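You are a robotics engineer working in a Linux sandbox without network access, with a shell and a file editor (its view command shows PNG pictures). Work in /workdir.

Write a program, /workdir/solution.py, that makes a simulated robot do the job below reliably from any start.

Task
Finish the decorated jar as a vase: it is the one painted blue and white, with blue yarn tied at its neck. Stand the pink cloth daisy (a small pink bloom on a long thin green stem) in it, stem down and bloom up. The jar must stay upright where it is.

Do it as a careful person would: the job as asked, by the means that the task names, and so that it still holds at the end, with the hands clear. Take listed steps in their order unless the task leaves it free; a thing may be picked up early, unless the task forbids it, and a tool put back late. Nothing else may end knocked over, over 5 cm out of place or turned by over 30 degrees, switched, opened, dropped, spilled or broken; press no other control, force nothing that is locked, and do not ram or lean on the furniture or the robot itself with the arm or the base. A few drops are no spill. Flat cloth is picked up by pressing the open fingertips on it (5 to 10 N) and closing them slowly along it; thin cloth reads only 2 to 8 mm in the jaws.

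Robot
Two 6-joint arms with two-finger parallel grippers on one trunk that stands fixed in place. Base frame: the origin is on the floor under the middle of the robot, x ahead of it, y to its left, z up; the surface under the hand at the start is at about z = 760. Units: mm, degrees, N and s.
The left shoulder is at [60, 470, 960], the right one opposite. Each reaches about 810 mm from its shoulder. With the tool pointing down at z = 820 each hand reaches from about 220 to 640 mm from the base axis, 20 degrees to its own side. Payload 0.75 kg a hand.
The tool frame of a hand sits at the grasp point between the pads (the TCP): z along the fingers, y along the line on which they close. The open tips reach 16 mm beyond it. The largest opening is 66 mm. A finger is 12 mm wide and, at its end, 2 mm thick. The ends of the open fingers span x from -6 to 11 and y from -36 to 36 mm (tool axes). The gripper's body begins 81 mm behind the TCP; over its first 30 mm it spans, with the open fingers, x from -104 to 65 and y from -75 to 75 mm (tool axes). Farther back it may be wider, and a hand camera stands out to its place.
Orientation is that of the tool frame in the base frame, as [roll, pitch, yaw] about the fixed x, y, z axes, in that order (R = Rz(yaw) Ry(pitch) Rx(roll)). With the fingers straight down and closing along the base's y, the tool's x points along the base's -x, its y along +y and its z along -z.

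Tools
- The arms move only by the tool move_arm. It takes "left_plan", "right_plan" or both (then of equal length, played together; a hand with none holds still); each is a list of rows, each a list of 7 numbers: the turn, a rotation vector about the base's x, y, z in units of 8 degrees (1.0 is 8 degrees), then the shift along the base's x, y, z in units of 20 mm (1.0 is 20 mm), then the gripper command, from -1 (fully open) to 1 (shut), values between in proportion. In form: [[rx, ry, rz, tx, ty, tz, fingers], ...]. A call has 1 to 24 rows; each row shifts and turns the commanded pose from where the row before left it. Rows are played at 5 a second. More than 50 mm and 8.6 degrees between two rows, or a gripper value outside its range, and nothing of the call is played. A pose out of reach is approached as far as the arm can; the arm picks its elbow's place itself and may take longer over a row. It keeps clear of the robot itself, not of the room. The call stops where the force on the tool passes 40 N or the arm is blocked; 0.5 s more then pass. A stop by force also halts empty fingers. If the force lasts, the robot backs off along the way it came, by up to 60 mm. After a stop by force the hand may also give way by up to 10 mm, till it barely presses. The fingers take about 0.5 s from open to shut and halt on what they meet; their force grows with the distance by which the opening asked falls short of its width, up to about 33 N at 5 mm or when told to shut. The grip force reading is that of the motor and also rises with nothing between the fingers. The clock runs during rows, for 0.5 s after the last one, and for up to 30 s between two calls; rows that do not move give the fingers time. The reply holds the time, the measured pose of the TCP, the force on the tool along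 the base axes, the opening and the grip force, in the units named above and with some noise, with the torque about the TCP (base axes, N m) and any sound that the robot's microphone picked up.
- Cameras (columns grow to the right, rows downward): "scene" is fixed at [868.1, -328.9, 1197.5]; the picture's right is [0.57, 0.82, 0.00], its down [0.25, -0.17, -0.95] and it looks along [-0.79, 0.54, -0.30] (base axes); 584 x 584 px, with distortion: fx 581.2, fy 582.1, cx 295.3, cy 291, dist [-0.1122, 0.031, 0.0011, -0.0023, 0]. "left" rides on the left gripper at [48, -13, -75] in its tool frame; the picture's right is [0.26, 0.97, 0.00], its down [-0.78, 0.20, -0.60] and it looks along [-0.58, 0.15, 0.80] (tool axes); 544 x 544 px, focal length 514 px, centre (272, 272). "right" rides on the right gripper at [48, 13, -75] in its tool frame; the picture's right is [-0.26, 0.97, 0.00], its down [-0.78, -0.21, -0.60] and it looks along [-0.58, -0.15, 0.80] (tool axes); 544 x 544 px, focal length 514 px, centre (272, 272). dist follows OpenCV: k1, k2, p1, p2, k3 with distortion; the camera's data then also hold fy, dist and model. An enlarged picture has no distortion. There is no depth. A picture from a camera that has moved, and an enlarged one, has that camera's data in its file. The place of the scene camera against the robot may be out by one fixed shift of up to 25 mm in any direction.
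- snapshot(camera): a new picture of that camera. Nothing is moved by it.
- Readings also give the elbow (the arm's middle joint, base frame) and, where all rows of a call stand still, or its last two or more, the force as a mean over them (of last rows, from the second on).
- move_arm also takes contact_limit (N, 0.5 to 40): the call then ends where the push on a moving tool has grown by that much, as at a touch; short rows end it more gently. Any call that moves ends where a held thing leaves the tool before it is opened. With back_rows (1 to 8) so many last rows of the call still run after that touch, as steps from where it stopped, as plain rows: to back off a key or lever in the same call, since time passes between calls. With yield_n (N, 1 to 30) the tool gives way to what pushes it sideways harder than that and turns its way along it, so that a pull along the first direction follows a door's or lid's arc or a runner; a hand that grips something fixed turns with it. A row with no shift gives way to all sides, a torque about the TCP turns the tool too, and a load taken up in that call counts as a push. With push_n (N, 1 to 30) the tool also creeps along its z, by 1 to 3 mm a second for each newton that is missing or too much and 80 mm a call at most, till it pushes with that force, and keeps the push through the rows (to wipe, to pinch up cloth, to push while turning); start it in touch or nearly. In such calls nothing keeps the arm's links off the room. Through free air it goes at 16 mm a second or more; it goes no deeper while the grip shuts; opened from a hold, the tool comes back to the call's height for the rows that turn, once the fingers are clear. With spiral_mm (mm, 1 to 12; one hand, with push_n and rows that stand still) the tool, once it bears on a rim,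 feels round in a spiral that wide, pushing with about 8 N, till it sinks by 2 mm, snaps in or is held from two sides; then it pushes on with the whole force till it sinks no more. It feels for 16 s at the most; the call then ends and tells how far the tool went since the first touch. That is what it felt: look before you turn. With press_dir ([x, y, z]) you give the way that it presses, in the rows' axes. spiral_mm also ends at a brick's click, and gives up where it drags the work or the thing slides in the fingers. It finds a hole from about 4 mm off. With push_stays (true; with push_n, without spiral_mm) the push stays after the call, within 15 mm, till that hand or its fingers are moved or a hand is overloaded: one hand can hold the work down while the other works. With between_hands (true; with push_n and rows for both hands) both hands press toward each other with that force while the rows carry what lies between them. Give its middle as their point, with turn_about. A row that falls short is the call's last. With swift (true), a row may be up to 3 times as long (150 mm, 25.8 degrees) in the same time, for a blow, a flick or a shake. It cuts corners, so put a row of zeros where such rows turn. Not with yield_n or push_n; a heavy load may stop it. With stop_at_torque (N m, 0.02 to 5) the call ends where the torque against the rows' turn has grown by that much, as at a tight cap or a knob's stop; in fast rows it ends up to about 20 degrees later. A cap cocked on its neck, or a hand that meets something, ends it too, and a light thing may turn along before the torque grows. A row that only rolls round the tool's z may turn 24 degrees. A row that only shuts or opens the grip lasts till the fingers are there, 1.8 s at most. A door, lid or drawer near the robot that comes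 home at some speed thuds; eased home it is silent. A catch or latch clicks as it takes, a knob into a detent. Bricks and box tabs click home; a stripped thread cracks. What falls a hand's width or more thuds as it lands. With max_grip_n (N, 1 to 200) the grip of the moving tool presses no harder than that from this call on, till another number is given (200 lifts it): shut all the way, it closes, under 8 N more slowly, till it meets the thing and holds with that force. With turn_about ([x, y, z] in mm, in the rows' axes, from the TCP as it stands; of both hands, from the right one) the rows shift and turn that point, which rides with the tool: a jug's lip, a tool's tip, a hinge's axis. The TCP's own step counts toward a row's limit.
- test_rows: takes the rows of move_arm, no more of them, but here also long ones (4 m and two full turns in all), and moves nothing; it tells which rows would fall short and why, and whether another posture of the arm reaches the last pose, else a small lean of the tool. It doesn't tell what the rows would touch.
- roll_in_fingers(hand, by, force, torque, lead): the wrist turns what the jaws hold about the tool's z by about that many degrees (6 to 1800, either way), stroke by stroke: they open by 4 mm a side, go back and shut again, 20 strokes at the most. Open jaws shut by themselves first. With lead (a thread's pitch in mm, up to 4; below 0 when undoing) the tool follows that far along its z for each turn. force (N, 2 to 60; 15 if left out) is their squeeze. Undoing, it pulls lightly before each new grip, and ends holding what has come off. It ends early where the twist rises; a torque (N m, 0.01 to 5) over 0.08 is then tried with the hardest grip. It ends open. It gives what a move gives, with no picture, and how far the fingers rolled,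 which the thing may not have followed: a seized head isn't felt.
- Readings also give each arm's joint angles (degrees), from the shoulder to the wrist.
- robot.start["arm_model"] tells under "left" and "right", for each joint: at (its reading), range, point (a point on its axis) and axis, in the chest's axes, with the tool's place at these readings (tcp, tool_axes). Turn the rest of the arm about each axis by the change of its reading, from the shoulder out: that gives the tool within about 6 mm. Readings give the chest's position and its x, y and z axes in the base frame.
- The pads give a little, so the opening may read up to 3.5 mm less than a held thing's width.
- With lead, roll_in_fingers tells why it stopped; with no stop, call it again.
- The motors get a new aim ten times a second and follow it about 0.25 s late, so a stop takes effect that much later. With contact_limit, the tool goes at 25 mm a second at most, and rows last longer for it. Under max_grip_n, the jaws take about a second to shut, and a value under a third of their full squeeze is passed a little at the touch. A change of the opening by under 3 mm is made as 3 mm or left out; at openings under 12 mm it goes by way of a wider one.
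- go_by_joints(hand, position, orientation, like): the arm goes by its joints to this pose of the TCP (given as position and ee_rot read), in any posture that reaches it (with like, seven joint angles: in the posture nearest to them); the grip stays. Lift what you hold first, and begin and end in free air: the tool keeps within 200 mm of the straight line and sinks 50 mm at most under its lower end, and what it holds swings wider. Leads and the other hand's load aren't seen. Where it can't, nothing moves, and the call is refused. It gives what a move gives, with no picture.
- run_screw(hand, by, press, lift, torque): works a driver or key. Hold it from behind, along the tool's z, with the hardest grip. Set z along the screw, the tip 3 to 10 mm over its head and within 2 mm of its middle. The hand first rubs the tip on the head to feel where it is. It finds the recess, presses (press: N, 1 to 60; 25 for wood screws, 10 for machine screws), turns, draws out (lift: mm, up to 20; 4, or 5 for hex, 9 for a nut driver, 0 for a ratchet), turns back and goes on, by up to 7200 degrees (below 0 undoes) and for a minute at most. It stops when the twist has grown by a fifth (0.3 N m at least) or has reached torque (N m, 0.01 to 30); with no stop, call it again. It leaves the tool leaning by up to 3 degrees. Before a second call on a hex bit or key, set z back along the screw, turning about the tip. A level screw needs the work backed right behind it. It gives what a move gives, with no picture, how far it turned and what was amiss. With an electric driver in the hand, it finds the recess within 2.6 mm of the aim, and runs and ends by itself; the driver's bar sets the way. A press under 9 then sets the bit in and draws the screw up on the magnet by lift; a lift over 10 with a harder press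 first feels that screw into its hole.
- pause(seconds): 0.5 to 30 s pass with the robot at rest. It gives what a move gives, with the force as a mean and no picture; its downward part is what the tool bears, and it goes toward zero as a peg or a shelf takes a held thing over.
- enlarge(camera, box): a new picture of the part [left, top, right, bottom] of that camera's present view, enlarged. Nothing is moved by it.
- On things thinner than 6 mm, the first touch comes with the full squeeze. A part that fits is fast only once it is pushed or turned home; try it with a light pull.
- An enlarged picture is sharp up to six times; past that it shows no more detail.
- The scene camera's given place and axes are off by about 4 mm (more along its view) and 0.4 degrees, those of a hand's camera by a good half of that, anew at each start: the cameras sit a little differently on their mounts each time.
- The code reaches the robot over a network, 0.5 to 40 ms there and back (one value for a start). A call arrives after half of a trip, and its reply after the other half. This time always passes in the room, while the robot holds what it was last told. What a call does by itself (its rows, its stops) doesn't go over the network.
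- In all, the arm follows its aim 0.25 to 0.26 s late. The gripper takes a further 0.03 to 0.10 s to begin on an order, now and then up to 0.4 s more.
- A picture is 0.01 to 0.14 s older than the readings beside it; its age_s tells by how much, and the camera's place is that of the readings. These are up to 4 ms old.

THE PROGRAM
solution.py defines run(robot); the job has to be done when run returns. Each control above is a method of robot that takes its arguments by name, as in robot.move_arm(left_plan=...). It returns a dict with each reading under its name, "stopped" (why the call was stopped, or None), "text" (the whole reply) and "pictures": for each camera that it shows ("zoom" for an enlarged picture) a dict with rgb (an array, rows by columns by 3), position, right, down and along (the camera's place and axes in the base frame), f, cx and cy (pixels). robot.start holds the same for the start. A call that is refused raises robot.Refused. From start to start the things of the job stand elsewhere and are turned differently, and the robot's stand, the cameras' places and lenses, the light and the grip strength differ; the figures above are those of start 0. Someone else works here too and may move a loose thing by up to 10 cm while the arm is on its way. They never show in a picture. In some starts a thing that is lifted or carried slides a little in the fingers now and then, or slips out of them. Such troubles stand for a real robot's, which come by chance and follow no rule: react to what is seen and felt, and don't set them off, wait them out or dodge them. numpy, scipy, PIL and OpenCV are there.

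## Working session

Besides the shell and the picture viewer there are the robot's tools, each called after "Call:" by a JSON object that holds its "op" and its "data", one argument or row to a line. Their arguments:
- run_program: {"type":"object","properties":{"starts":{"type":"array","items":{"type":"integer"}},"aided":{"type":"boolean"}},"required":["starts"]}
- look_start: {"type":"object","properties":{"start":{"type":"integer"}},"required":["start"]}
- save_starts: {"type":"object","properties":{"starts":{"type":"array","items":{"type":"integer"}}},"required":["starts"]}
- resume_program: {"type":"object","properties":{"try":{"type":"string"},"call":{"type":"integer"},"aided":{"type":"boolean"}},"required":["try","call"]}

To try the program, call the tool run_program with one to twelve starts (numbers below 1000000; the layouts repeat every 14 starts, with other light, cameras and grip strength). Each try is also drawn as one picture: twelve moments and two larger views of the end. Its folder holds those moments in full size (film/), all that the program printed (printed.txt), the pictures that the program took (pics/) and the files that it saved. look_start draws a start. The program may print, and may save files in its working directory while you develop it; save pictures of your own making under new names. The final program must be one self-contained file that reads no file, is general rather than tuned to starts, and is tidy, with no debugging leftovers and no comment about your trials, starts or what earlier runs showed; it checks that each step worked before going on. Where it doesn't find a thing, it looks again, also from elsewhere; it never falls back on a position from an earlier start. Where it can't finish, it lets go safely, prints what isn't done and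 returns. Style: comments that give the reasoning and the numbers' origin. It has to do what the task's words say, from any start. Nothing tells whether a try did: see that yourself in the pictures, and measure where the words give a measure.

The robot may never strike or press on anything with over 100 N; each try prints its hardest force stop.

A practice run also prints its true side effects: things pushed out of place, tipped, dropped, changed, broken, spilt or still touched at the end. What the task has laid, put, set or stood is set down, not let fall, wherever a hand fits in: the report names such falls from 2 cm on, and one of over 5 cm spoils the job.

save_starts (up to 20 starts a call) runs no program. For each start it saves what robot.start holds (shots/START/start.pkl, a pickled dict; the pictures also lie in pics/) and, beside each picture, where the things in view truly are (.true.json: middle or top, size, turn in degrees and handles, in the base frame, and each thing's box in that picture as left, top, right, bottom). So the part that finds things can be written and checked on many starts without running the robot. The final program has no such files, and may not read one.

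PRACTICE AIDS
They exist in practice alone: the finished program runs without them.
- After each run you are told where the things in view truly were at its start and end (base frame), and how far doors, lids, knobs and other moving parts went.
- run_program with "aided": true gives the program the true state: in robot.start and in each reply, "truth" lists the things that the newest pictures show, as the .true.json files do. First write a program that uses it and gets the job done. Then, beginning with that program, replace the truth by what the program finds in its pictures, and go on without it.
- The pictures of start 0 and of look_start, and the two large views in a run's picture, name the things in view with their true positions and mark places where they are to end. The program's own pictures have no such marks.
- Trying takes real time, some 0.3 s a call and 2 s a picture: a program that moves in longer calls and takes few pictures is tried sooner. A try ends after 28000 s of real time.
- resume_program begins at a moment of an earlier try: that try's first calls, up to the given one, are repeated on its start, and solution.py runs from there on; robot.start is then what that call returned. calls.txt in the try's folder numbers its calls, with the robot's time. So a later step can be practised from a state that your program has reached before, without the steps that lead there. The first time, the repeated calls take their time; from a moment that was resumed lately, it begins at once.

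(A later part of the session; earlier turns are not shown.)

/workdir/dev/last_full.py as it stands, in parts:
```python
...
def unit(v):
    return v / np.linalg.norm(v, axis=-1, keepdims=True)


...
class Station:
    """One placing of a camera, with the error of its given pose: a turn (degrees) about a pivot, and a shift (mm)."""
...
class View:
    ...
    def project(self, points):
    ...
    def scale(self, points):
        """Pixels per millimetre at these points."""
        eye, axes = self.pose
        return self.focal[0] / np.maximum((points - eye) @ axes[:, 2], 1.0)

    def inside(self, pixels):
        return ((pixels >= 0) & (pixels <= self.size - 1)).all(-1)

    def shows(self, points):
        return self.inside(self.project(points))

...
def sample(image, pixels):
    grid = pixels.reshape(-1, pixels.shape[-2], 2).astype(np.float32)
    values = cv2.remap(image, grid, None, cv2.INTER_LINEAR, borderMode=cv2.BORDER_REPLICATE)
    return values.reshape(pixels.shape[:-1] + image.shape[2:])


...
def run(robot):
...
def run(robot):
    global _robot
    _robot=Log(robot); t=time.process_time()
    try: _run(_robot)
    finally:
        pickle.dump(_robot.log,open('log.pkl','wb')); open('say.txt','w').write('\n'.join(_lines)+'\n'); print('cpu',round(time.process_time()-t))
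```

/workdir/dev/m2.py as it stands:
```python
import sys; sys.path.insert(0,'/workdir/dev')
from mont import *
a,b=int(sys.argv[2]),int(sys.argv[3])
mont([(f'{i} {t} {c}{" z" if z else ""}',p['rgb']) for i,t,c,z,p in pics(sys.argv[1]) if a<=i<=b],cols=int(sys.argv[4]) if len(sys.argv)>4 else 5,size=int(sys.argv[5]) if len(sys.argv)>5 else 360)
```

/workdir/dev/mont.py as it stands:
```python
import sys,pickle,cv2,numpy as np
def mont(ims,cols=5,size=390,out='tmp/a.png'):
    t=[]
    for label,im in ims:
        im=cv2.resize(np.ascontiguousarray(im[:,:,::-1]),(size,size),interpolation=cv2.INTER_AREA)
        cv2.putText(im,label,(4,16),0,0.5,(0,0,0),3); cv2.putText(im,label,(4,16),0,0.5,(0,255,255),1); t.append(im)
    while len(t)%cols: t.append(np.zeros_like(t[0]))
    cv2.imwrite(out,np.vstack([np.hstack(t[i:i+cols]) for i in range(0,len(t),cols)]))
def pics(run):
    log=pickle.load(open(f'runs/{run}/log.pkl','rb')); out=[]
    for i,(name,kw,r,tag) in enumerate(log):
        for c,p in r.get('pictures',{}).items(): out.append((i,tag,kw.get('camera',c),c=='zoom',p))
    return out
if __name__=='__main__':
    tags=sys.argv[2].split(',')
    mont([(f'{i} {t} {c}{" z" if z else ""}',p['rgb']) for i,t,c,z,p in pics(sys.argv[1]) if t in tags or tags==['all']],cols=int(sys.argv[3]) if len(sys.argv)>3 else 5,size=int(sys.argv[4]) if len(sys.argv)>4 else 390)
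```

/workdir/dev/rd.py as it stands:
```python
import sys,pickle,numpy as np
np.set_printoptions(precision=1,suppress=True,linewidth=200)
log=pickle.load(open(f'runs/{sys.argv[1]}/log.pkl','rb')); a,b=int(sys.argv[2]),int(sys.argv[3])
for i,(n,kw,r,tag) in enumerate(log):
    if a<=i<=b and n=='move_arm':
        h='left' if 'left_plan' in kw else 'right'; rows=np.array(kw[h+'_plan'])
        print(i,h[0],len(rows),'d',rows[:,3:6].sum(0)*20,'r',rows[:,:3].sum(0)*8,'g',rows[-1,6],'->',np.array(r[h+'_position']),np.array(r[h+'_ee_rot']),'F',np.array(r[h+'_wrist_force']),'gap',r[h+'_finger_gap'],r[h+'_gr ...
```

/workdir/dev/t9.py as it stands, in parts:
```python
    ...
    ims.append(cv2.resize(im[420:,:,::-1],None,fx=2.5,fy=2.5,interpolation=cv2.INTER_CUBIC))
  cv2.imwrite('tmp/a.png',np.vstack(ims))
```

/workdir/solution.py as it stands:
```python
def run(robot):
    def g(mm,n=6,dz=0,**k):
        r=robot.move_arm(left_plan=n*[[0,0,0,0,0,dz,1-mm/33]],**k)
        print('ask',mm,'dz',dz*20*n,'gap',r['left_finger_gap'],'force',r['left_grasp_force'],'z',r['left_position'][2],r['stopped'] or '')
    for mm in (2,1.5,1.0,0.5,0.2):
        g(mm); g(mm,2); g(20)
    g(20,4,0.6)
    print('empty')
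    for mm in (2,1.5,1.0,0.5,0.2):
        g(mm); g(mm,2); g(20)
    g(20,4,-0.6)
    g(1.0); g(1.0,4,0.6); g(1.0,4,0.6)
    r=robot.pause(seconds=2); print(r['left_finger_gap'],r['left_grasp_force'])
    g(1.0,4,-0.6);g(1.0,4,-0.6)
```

View /workdir/runs/007_start8/film.png

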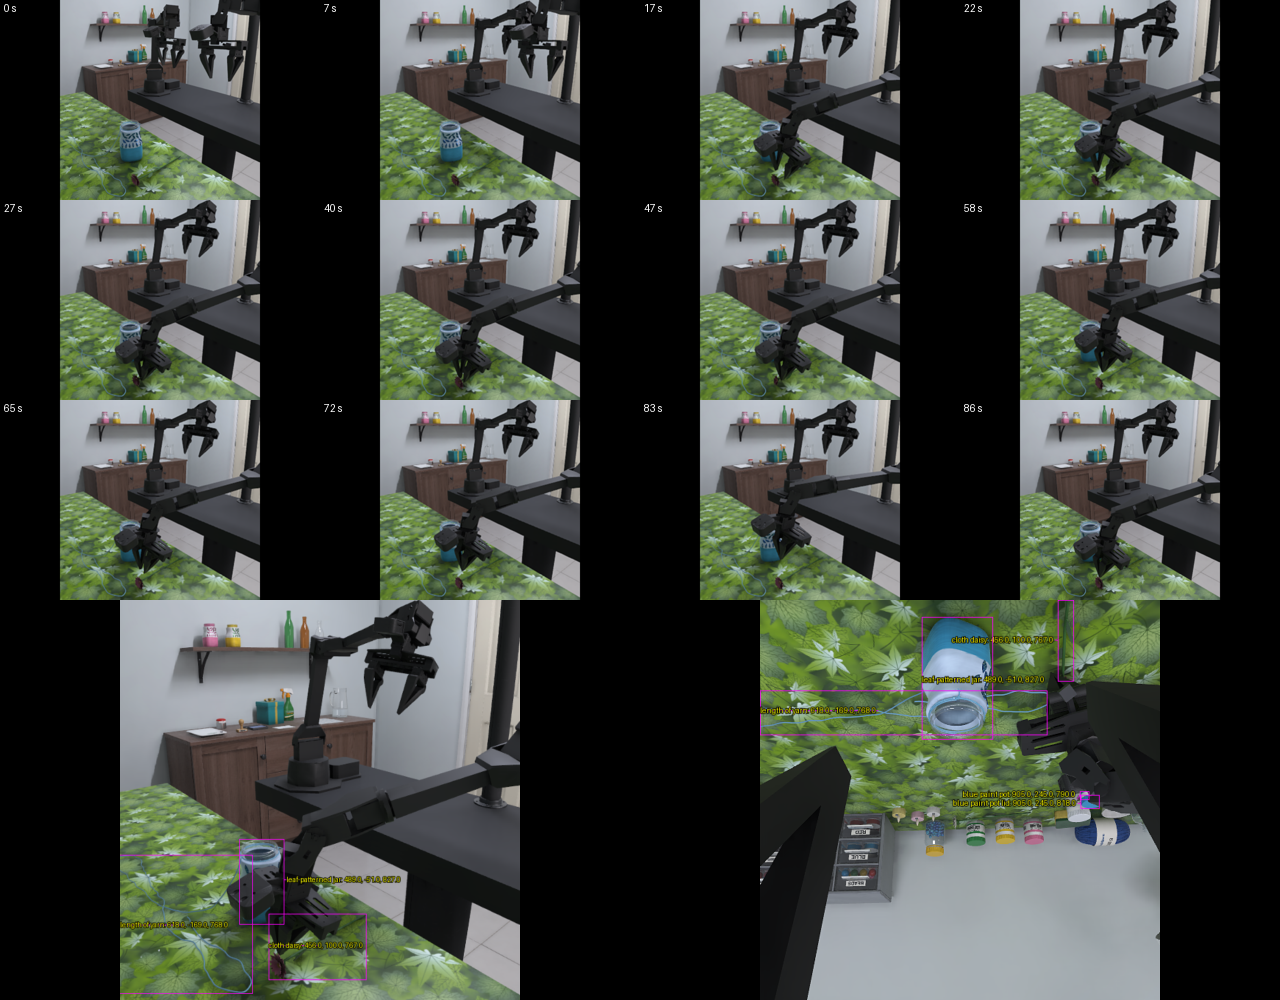

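```bash
cd /workdir && ls runs/007_start8/film runs/007_start8/pics | head -30; python - <<'E'
import json,glob
t=json.load(open(glob.glob('/workdir/shots/8/pics/*scene.true.json')[0]))
print(json.dumps(t)[:1200])
E
```

```text
runs/007_start8/film:
00_0s.png
01_7s.png
02_17s.png
03_22s.png
04_27s.png
05_40s.png
06_47s.png
07_58s.png
08_65s.png
09_72s.png
10_83s.png
11_86s.png
{"time_s": 0.0, "things": [{"name": "cloth daisy", "centre": [459.0, 78.0, 781.0], "size": [215.0, 42.0, 43.0], "yaw": 7.0, "tilt": 0, "foot_top_z": [759.0, 802.0], "box": [206, 454, 353, 545]}, {"name": "leaf-patterned jar", "centre": [489.0, -51.0, 827.0], "size": [81.0, 81.0, 135.0], "yaw": 152.0, "tilt": 0, "foot_top_z": [760.0, 895.0], "box": [174, 349, 241, 473]}]}ls: cannot access 'runs/007_start8/pics': No such file or directory
```

```bash
cd /workdir && cp dev/last_full.py solution.py && cp dev/main.py dev/main_v2.py && cat > dev/collect.py <<'E'
import sys,pickle,glob,importlib.util,numpy as np,io,contextlib
from multiprocessing import Pool
class Done(BaseException): pass
class Replay:
    class Refused(Exception): pass
    def __init__(s,log): s.log=log; s.i=0; s.start=log[0][2]
    def __getattr__(s,name):
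        def f(**kw):
            s.i+=1
            if s.i>=min(len(s.log),260) or s.log[s.i][0]!=name: raise Done()
            r=s.log[s.i][2]
            for p in r.get('pictures',{}).values(): p['idx']=s.i
            return r
        return f
def one(run):
    ver='dev/main_v2.py' if '006_' in run else 'dev/main_v1.py'
    spec=importlib.util.spec_from_file_location('m',ver); m=importlib.util.module_from_spec(spec); spec.loader.exec_module(m)
    m.say=lambda *a:None
    log=pickle.load(open(run+'/log.pkl','rb')); R=Replay(log); out=[]
    vi=m.View.__init__
    def init(self,p,st): vi(self,p,st); self.pic=p
    m.View.__init__=init
    def pack(v):
        eye,ax=v.pose; p=dict(v.pic); p.update(position=eye,right=ax[:,0],down=ax[:,1],along=ax[:,2]); return p
    stb=m.slide_to_bloom; tr=m.trace
    def slide(views,rod,reach):
        fit,r=stb(views,rod,reach); caller=sys._getframe(1).f_code.co_name
        if caller in('measure','follow_daisy','stands'):
            job=sys._getframe(1).f_locals['self']
            for v in views: out.append(dict(run=run[5:],kind=caller,cam=v.station.name,own=v.station.name==job.hand.name,pic=pack(v),tip=r.tip,axis=r.axis,jar=job.jar,fit=fit))
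        return fit,r
    def trace(view,guess,*a):
        res=tr(view,guess,*a)
        if sys._getframe(1).f_code.co_name in('holds','check_hold'):
            out.append(dict(run=run[5:],kind='hold',cam=view.station.name,own=True,pic=pack(view),tip=guess.tip,axis=guess.axis,seen=res[0],grip=m.GRIP_FROM_TOP))
        return res
    m.slide_to_bloom=slide; m.trace=trace
    try:
        with contextlib.redirect_stdout(io.StringIO()): m.run(R)
    except Done: pass
    return out,(run,R.i,len(log))
if __name__=='__main__':
    runs=sorted(glob.glob('runs/00[456]_*'))
    with Pool(4) as p: res=p.map(one,runs)
    print([(r[1][0][5:],r[1][1],r[1][2]) for r in res if r[1][1]<r[1][2]-1])
    data=[x for r in res for x in r[0]]
    pickle.dump(data,open('tmp/cases.pkl','wb'))
    import collections; print(collections.Counter((d['kind'],d['own']) for d in data))
E
nproc; free -g | head -2; time python dev/collect.py
```

```text
2
               total        used        free      shared  buff/cache   available
Mem:               3           0           3           0           0           3
[('005_start1', 83, 88), ('005_start12', 260, 309), ('005_start13', 62, 87), ('006_start18', 260, 784), ('006_start40', 260, 445)]
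Counter({('measure', False): 204, ('hold', True): 181, ('follow_daisy', False): 168, ('follow_daisy', True): 120, ('stands', False): 40})
real	2m57.311s
user	5m25.698s
sys	0m16.569s
```

```bash
cd /workdir && cat > dev/ev.py <<'E'
import sys,pickle,numpy as np,cv2,importlib.util
np.set_printoptions(precision=1,suppress=True,linewidth=200)
spec=importlib.util.spec_from_file_location('m','dev/main_v2.py'); m=importlib.util.module_from_spec(spec); spec.loader.exec_module(m)
data=pickle.load(open('tmp/cases.pkl','rb'))
def view(d): return m.View(d['pic'],m.Station(d['cam'],[0,0,0]))
def span(d,v,rod):
    if d['kind']=='hold': return (d['grip']+12,d['grip']+36)
    lo,hi=(18,207)
    if d['kind']=='measure': lo,hi=48,np.clip(rod.at(0)[2]-760-135,77,207)
    if d['kind']=='stands': lo,hi=20,86
    k=np.linspace(lo,hi,60); k=k[v.shows(rod.at(k))]
    return None if len(k)==0 or np.ptp(k)<20 else (k[0],k[-1])
def strip(d,v,rod,sp,n=260,w=41):
    k=np.linspace(*sp,n); pts=rod.at(k); side=m.unit(np.cross(rod.axis,pts-v.eye))
    g=pts[None]+np.linspace(-12,12,w)[:,None,None]*side[None]
    return m.sample(d['pic']['rgb'],v.project(g))
if __name__=='__main__':
    res=[]
    for i,d in enumerate(data):
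        v=view(d); rod=m.Rod(d['tip'],d['axis']); sp=span(d,v,rod)
        if sp is None: continue
        piv=32; spin=m.unit(np.cross(rod.axis,np.cross(rod.at(piv)-v.eye,rod.axis)))
        seen,r,_,_=m.trace(v,rod,piv,spin,12 if d['kind']=='hold' else 2,5,sp)
        res.append((seen/(sp[1]-sp[0]),i,strip(d,v,r,sp),f"{d['run'][2:].replace('_start','.')} {d['pic'].get('idx')} {d['kind'][:4]} {d['cam'][0]} {seen:.0f}/{sp[1]-sp[0]:.0f} {v.scale(rod.at(60)):.1f}"))
    res=[r for r in res if not (data[r[1]]['run'] in('005_start12','006_start40') and data[r[1]]['pic']['idx']>33)]
    res.sort(key=lambda r:r[0])
    tiles=[]
    for s,i,im,lab in res[:140]:
        t=np.zeros((56,270,3),np.uint8); t[14:55,:260]=np.clip(im[:,:,::-1]*1.4,0,255); cv2.putText(t,lab,(0,11),0,0.42,(0,255,255),1); tiles.append(t)
    cv2.imwrite('tmp/a.png',np.vstack([np.hstack(tiles[k:k+7]) for k in range(0,140,7)]))
E
time python dev/ev.py
```

```text
real	0m10.325s
user	0m9.540s
sys	0m0.799s
```

View /workdir/tmp/a.png

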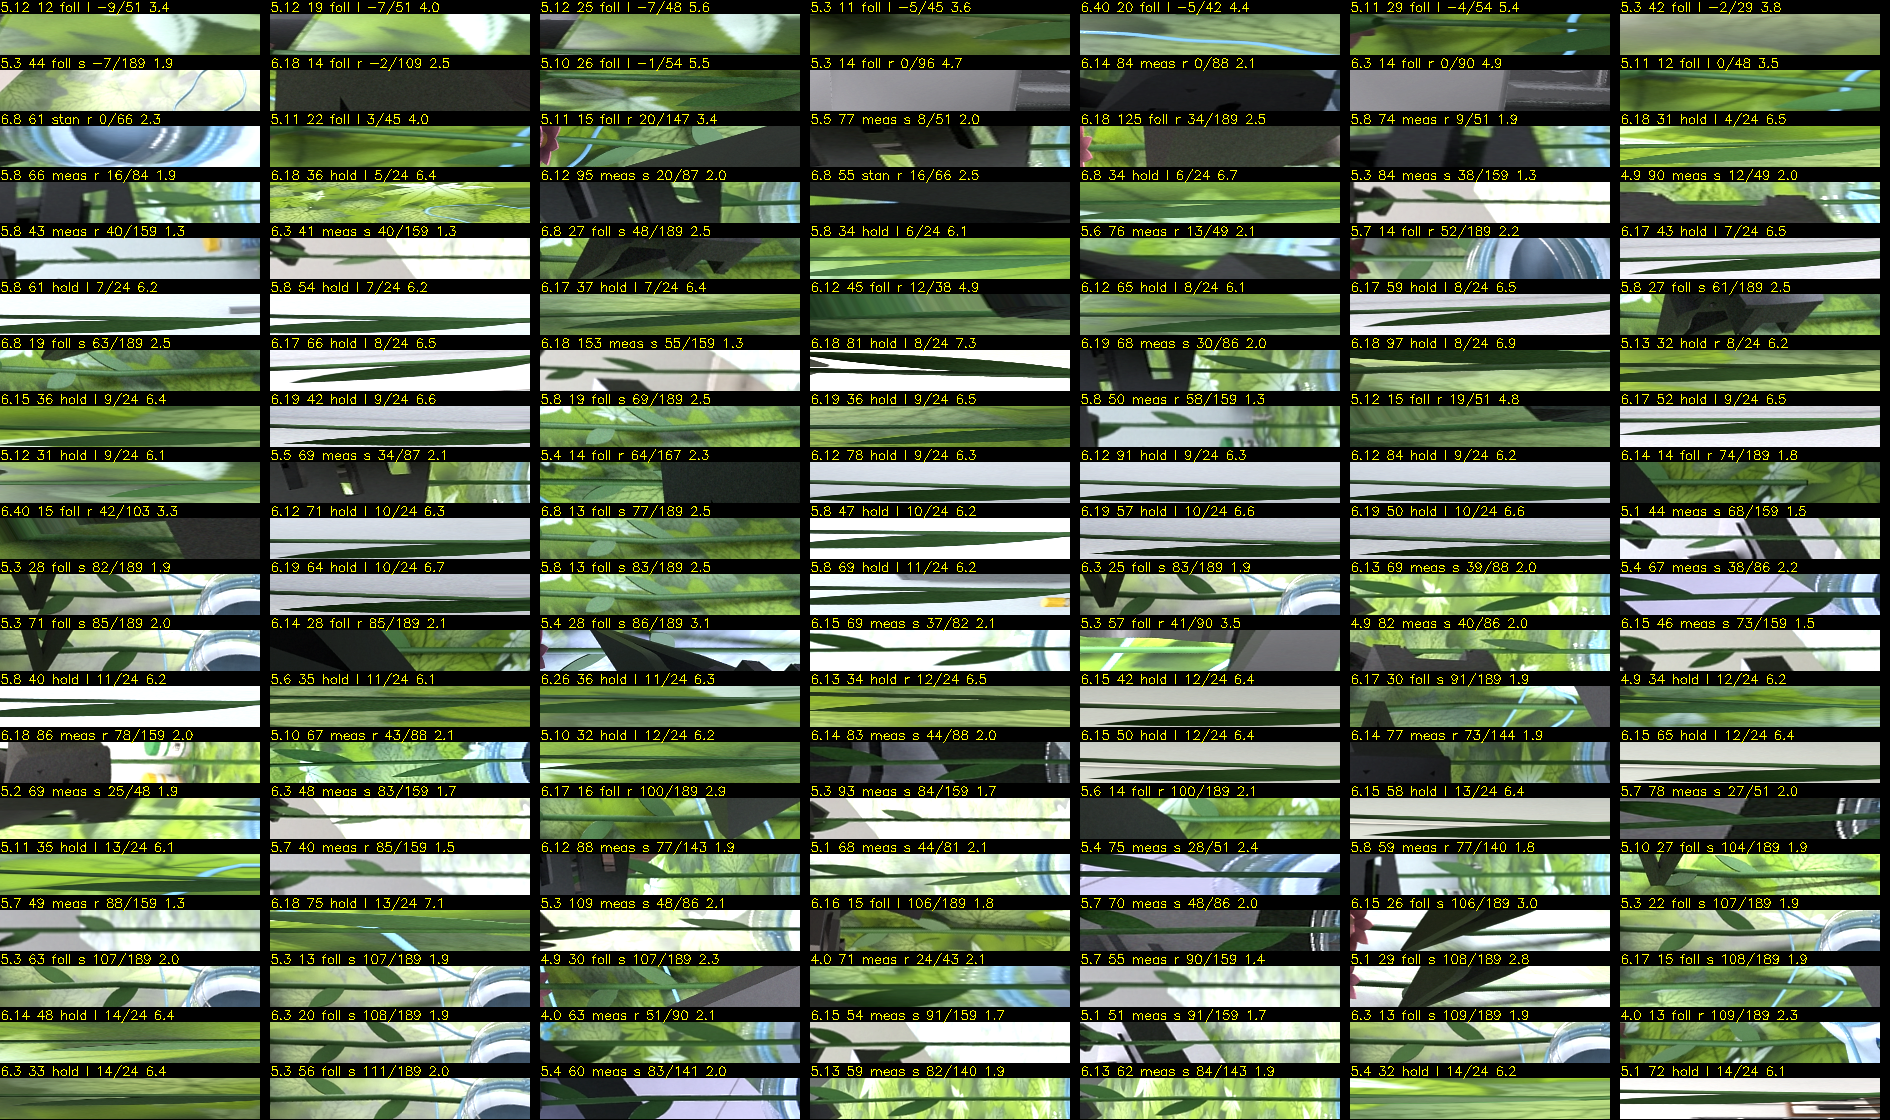

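```bash
cd /workdir && cat > dev/ev2.py <<'E'
import sys; sys.path.insert(0,'dev')
from ev import *
unit,ramp,distance,sample=m.unit,m.ramp,m.distance,m.sample
def mkA(R,inn=0.45,out=1.7):
    def f(view, points, axes):
        middle = view.project(points)
        step = view.project(points + R * unit(np.cross(axes[:, None], points - view.eye))) - middle
        left, inner_a, inner_b, right = (sample(view.tint, middle + k * step) for k in (-out, -inn, inn, out))
        inner = (inner_a + inner_b) / 2
        contrast = np.sqrt(np.maximum(((inner - left) * (inner - right)).sum(-1), 0))
        greener = np.minimum(inner_a[..., 0], inner_b[..., 0]) - np.maximum(left[..., 0], right[..., 0])
        change = distance(inner[:, 1:], inner[:, :-1])
        change = np.minimum(np.c_[change[:, :1], change], np.c_[change, change[:, -1:]])
        green = ramp(inner[..., 0], 0.05, 0.22) * ramp(inner[..., 1], 0.0, 0.08)
        evidence = (contrast + np.clip(greener, -0.1, 0.1) - 1.5 * change - 0.04) / 0.15
        return np.clip(evidence, -0.3, 1) * green * view.inside(middle)
    return f
def mkB(R,inn=0.4,out=1.9,sig=0.1,pen=0.15,one=0.5):
    def f(view, points, axes):
        middle = view.project(points)
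        step = view.project(points + R * unit(np.cross(axes[:, None], points - view.eye))) - middle
        left, inner_a, inner_b, right = (sample(view.tint, middle + k * step) for k in (-out, -inn, inn, out))
        inner = (inner_a + inner_b) / 2
        green = ramp(inner[..., 0], 0.05, 0.2) * ramp(inner[..., 1], 0.0, 0.06)* view.inside(middle)
        dl,dr=distance(inner,left),distance(inner,right)
        w=green*ramp(np.minimum(dl,dr),0.02,0.15)+1e-6
        c=(w[...,None]*inner).sum(1,keepdims=True)/w.sum(1)[:,None,None]
        off=distance(inner,c)
        like=lambda x:np.exp(-0.5*(x/sig)**2)
        e=like(off)-one*(like(distance(left,c))+like(distance(right,c)))
        return (e-pen)*green
    return f
def cases():
    for i,d in enumerate(data):
        if d['run'] in('005_start12','006_start40'): continue
        if d['run']=='006_start8' and d['kind']=='stands': continue
        if d['kind']!='hold' and d['fit']<0.2: continue
        if d['kind']=='hold' and (i%2): continue
        if d['kind']!='hold' and (i%3==0): continue
        yield i,d
def evaluate(dets):
    res={k:[] for k in dets}; meta=[]
    for i,d in cases():
        v=view(d); rod=m.Rod(d['tip'],d['axis']); sp=span(d,v,rod)
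        if sp is None: continue
        piv=32; spin=unit(np.cross(rod.axis,np.cross(rod.at(piv)-v.eye,rod.axis))); side=np.cross(spin,rod.axis)
        own=d['own']; hold=d['kind']=='hold'
        meta.append((i,d['kind']+('_own' if own and not hold else ''),sp[1]-sp[0]))
        for k,(f,R) in dets.items():
            m.stem_evidence=f; m.STEM_RADIUS=R
            pos=m.trace(v,rod,piv,spin,12 if hold else 3,10 if own and not hold else 5,sp)[0]
            sh=-30 if hold else 38 if own else 60
            neg=max(m.trace(v,m.Rod(rod.tip+s*sh*side,rod.axis),piv,spin,10,12 if not hold else 6,sp)[0] for s in(-1,1))
            res[k].append((pos,neg))
    kinds=np.array([x[1] for x in meta]); L=np.array([x[2] for x in meta])
    for k in dets:
        r=np.array(res[k]); line=k.ljust(22)
        for kind in('hold','follow_daisy_own','follow_daisy','measure','stands'):
            s=kinds==kind; z=r[s]/np.sqrt(L[s])[:,None]
            line+=f" |{kind[:4]} p{np.percentile(z[:,0],[8,20,50])} n{np.percentile(z[:,1],[90,99])}"
        print(line,flush=True)
    return res,meta
if __name__=='__main__':
    evaluate({'A2.3':(mkA(2.3),2.3),'A1.7':(mkA(1.7,0.35,1.9),1.7),'B1.7':(mkB(1.7),1.7),'B1.7s.07':(mkB(1.7,sig=0.07),1.7),'B1.7s.14':(mkB(1.7,sig=0.14),1.7)})
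E
time python dev/ev2.py
```

```text
A2.3                   |hold p[1.7 2.3 3.4] n[0.1 1.2] |foll p[5.  5.2 5.7] n[1.5 2.2] |foll p[ 4.6  6.7 10.6] n[0.7 2. ] |meas p[3.8 5.2 8.4] n[0.1 0.6] |stan p[5.6 6.  7.6] n[0.6 1.2]
A1.7                   |hold p[1.6 2.1 3.5] n[0.1 1.8] |foll p[5.1 5.4 5.9] n[0.6 1.3] |foll p[ 5.   7.8 11.1] n[0.4 1.2] |meas p[4.9 6.7 9.6] n[0.1 0.5] |stan p[5.7 6.4 7.8] n[0.3 1.5]
B1.7                   |hold p[2.4 2.9 3.4] n[0.5 1.7] |foll p[3.8 4.  4.3] n[1.2 1.7] |foll p[3.5 5.4 7.4] n[1.3 2.4] |meas p[3.5 4.7 6.3] n[0.5 0.8] |stan p[4.  4.4 5.6] n[0.5 1.6]
B1.7s.07               |hold p[2.7 2.9 3.4] n[0.8 1.8] |foll p[4.1 4.5 4.8] n[1.4 2. ] |foll p[4.2 5.3 7.1] n[1.2 1.6] |meas p[2.7 4.  5.6] n[0.5 0.8] |stan p[3.6 4.  5.6] n[0.7 1.8]
B1.7s.14               |hold p[2.  2.6 3.1] n[0.2 1.3] |foll p[2.6 2.9 3.3] n[0.9 1.4] |foll p[2.7 4.8 6.2] n[1.1 2.7] |meas p[3.3 4.6 6.2] n[0.4 0.6] |stan p[4.  4.3 5.2] n[0.2 1.2]
real	0m32.811s
user	0m32.245s
sys	0m0.506s
```

```bash
cd /workdir && for s in 12 26 3 13 14 15 17 18 19; do echo "== $s $(grep -E 'release|stands\?' runs/006_start$s/say.txt | head -2| cut -d']' -f2- | cut -c1-80 | tr '\n' ' ')"; done; python dev/rd.py 006_start14 78 92 | cut -c1-170;  python dev/rd.py 006_start18 163 186 | cut -c1-170; python dev/m2.py 006_start14 80 95 5 380; cp tmp/a.png tmp/b.png;  python dev/m2.py 006_start18 171 190 5 380; python -c "
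import cv2,numpy as np
cv2.imwrite('tmp/a.png',np.vstack([cv2.imread('tmp/b.png'),cv2.imread('tmp/a.png')]))"
```

```text
== 12  release at [ 2.1  0.  17.9]   stands? 0.79 off 26 tip [ 6.  31.1  9.5] lean 24.00785393983039  
== 26  release at [ 2.2  0.9 13.9]   stands? 0.86 off 28 tip [20.  18.6  7.8] lean 21.631621177558248  
== 3  release at [ 3.4  1.4 13.4]   stands? 0.91 off 30 tip [12.5 21.2  4. ] lean 20.12478741754446  
== 13  release at [-1.  -4.9  9.3]   stands? 0.93 off 32 tip [ -7.8 -24.1   7. ] lean 24.03640107466945  
== 14  release at [-2.7 -1.9 13.5]   stands? 0.67 off 30 tip [-21.8  -7.3   6. ] lean 21.8631284112225  
== 15  release at [ 2.8  1.6 14.9]   stands? 0.91 off 24 tip [ 9.  25.7  6.2] lean 21.21696344924846  
== 17  release at [ 4.2  1.1 20.5]   stands? 0.83 off 27 tip [ 3.9 21.8  7.6] lean 20.677978295457187  
== 18  release at [ 2.5  1.2 10.8]  
== 19  release at [ 1.8  2.5 13.2]   stands? 0.8 off 28 tip [ 3.5 22.8  6.7] lean 21.379355828452486  
78 l 7 d [ -0.3  -0.5 -57.2] r [0.2 0.5 0.3] g 1.0 -> [385.1 -64.3 995.1] [-156.3   85.6 -176.1] F [ 2.3 -2.7  5.3] gap 0.0 22.2 
85 l 6 d [ 17.9  -5.6 -33. ] r [ 2.4  7.  -0.2] g 1.0 -> [400.5 -67.1 959. ] [-174.2   77.9  166.1] F [-7.3 15.1  2.5] gap 0.0 22.1 
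86 l 2 d [ 2.5 -2.7  2.6] r [-0.8 -0.3 -0. ] g 1.0 -> [402.7 -69.9 960. ] [-172.    78.4  168.3] F [-6.3 15.8  3.6] gap 0.0 21.8 
87 l 4 d [ -1.2   0.7 -11.4] r [-0.2  0.  -0.1] g 1.0 -> [402.6 -71.  953.1] [-168.3   78.6  171.7] F [ 0.1 -1.1  4.7] gap 0.0 22.4 
88 l 6 d [0. 0. 0.] r [0. 0. 0.] g -1.0 -> [402.5 -70.8 951.9] [-167.6   78.5  172.4] F [-2.9  4.9  2.4] gap 65.7 0.1 
89 l 11 d [-103.3   37.4    1.2] r [ 0.1 -0.1 -0. ] g -1.0 -> [302. -33. 937.] [-177.8   78.3  162.5] F [  4.  -15.3  -7.5] gap 65.7 0.0 
90 l 12 d [ -2.8  -0.4 126.1] r [-1.9  0.1 -0.1] g -1.0 -> [ 298.7  -36.8 1057.9] [-170.3   78.4  169.9] F [ 1.5  1.1 -7.9] gap 65.7 0.1 
163 l 6 d [  1.3   1.4 -48. ] r [-1.1 -0.3 -0.6] g 1.0 -> [ 426.   -30.4 1062.3] [-156.6   87.   113.4] F [ 2.1 -3.1  5.3] gap 0.0 21.3 
170 l 7 d [  4.   -2.2 -55.1] r [0.8 0.7 0.2] g 1.0 -> [ 430.3  -32.2 1006.5] [-151.7   86.3  118.1] F [ 2.2 -2.5  4.7] gap 0.0 21.0 
177 l 6 d [ -1.4 -19.2 -31. ] r [ 7.  -0.9  0. ] g 1.0 -> [428.6 -47.  971. ] [-171.4   79.4   98.9] F [-11.3  11.6   2.3] gap 0.0 21.2 
178 l 2 d [ 0.2 -4.3  4. ] r [-0.3 -0.7 -0.3] g 1.0 -> [428.7 -51.2 974.6] [-176.6   79.5   93.3] F [-13.8  13.5   2.5] gap 0.0 20.6 
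179 l 5 d [  0.1   1.5 -12.6] r [-0.3  0.2  0.2] g 1.0 -> [429.8 -52.5 963.9] [-177.8   79.9   92.2] F [-2.2  1.9  5.3] gap 0.0 21.2 
180 l 6 d [0. 0. 0.] r [0. 0. 0.] g -1.0 -> [429.8 -52.5 963.9] [-178.5   80.    91.5] F [ 2.5 -3.5  4.1] gap 65.9 0.0 
181 l 11 d [  0. 110.   0.] r [0.1 0.1 0. ] g -1.0 -> [429.9  56.5 948.7] [-168.    78.9  102.3] F [ 13.4 -10.3  -7.1] gap 65.9 0.1 
182 l 12 d [ -0.1   1.  125.2] r [-0.8 -1.9 -0.5] g -1.0 -> [ 430.6   56.4 1070.6] [-173.6   79.6   95.8] F [-0.7  0.2 -8.1] gap 65.9 0.1 
```

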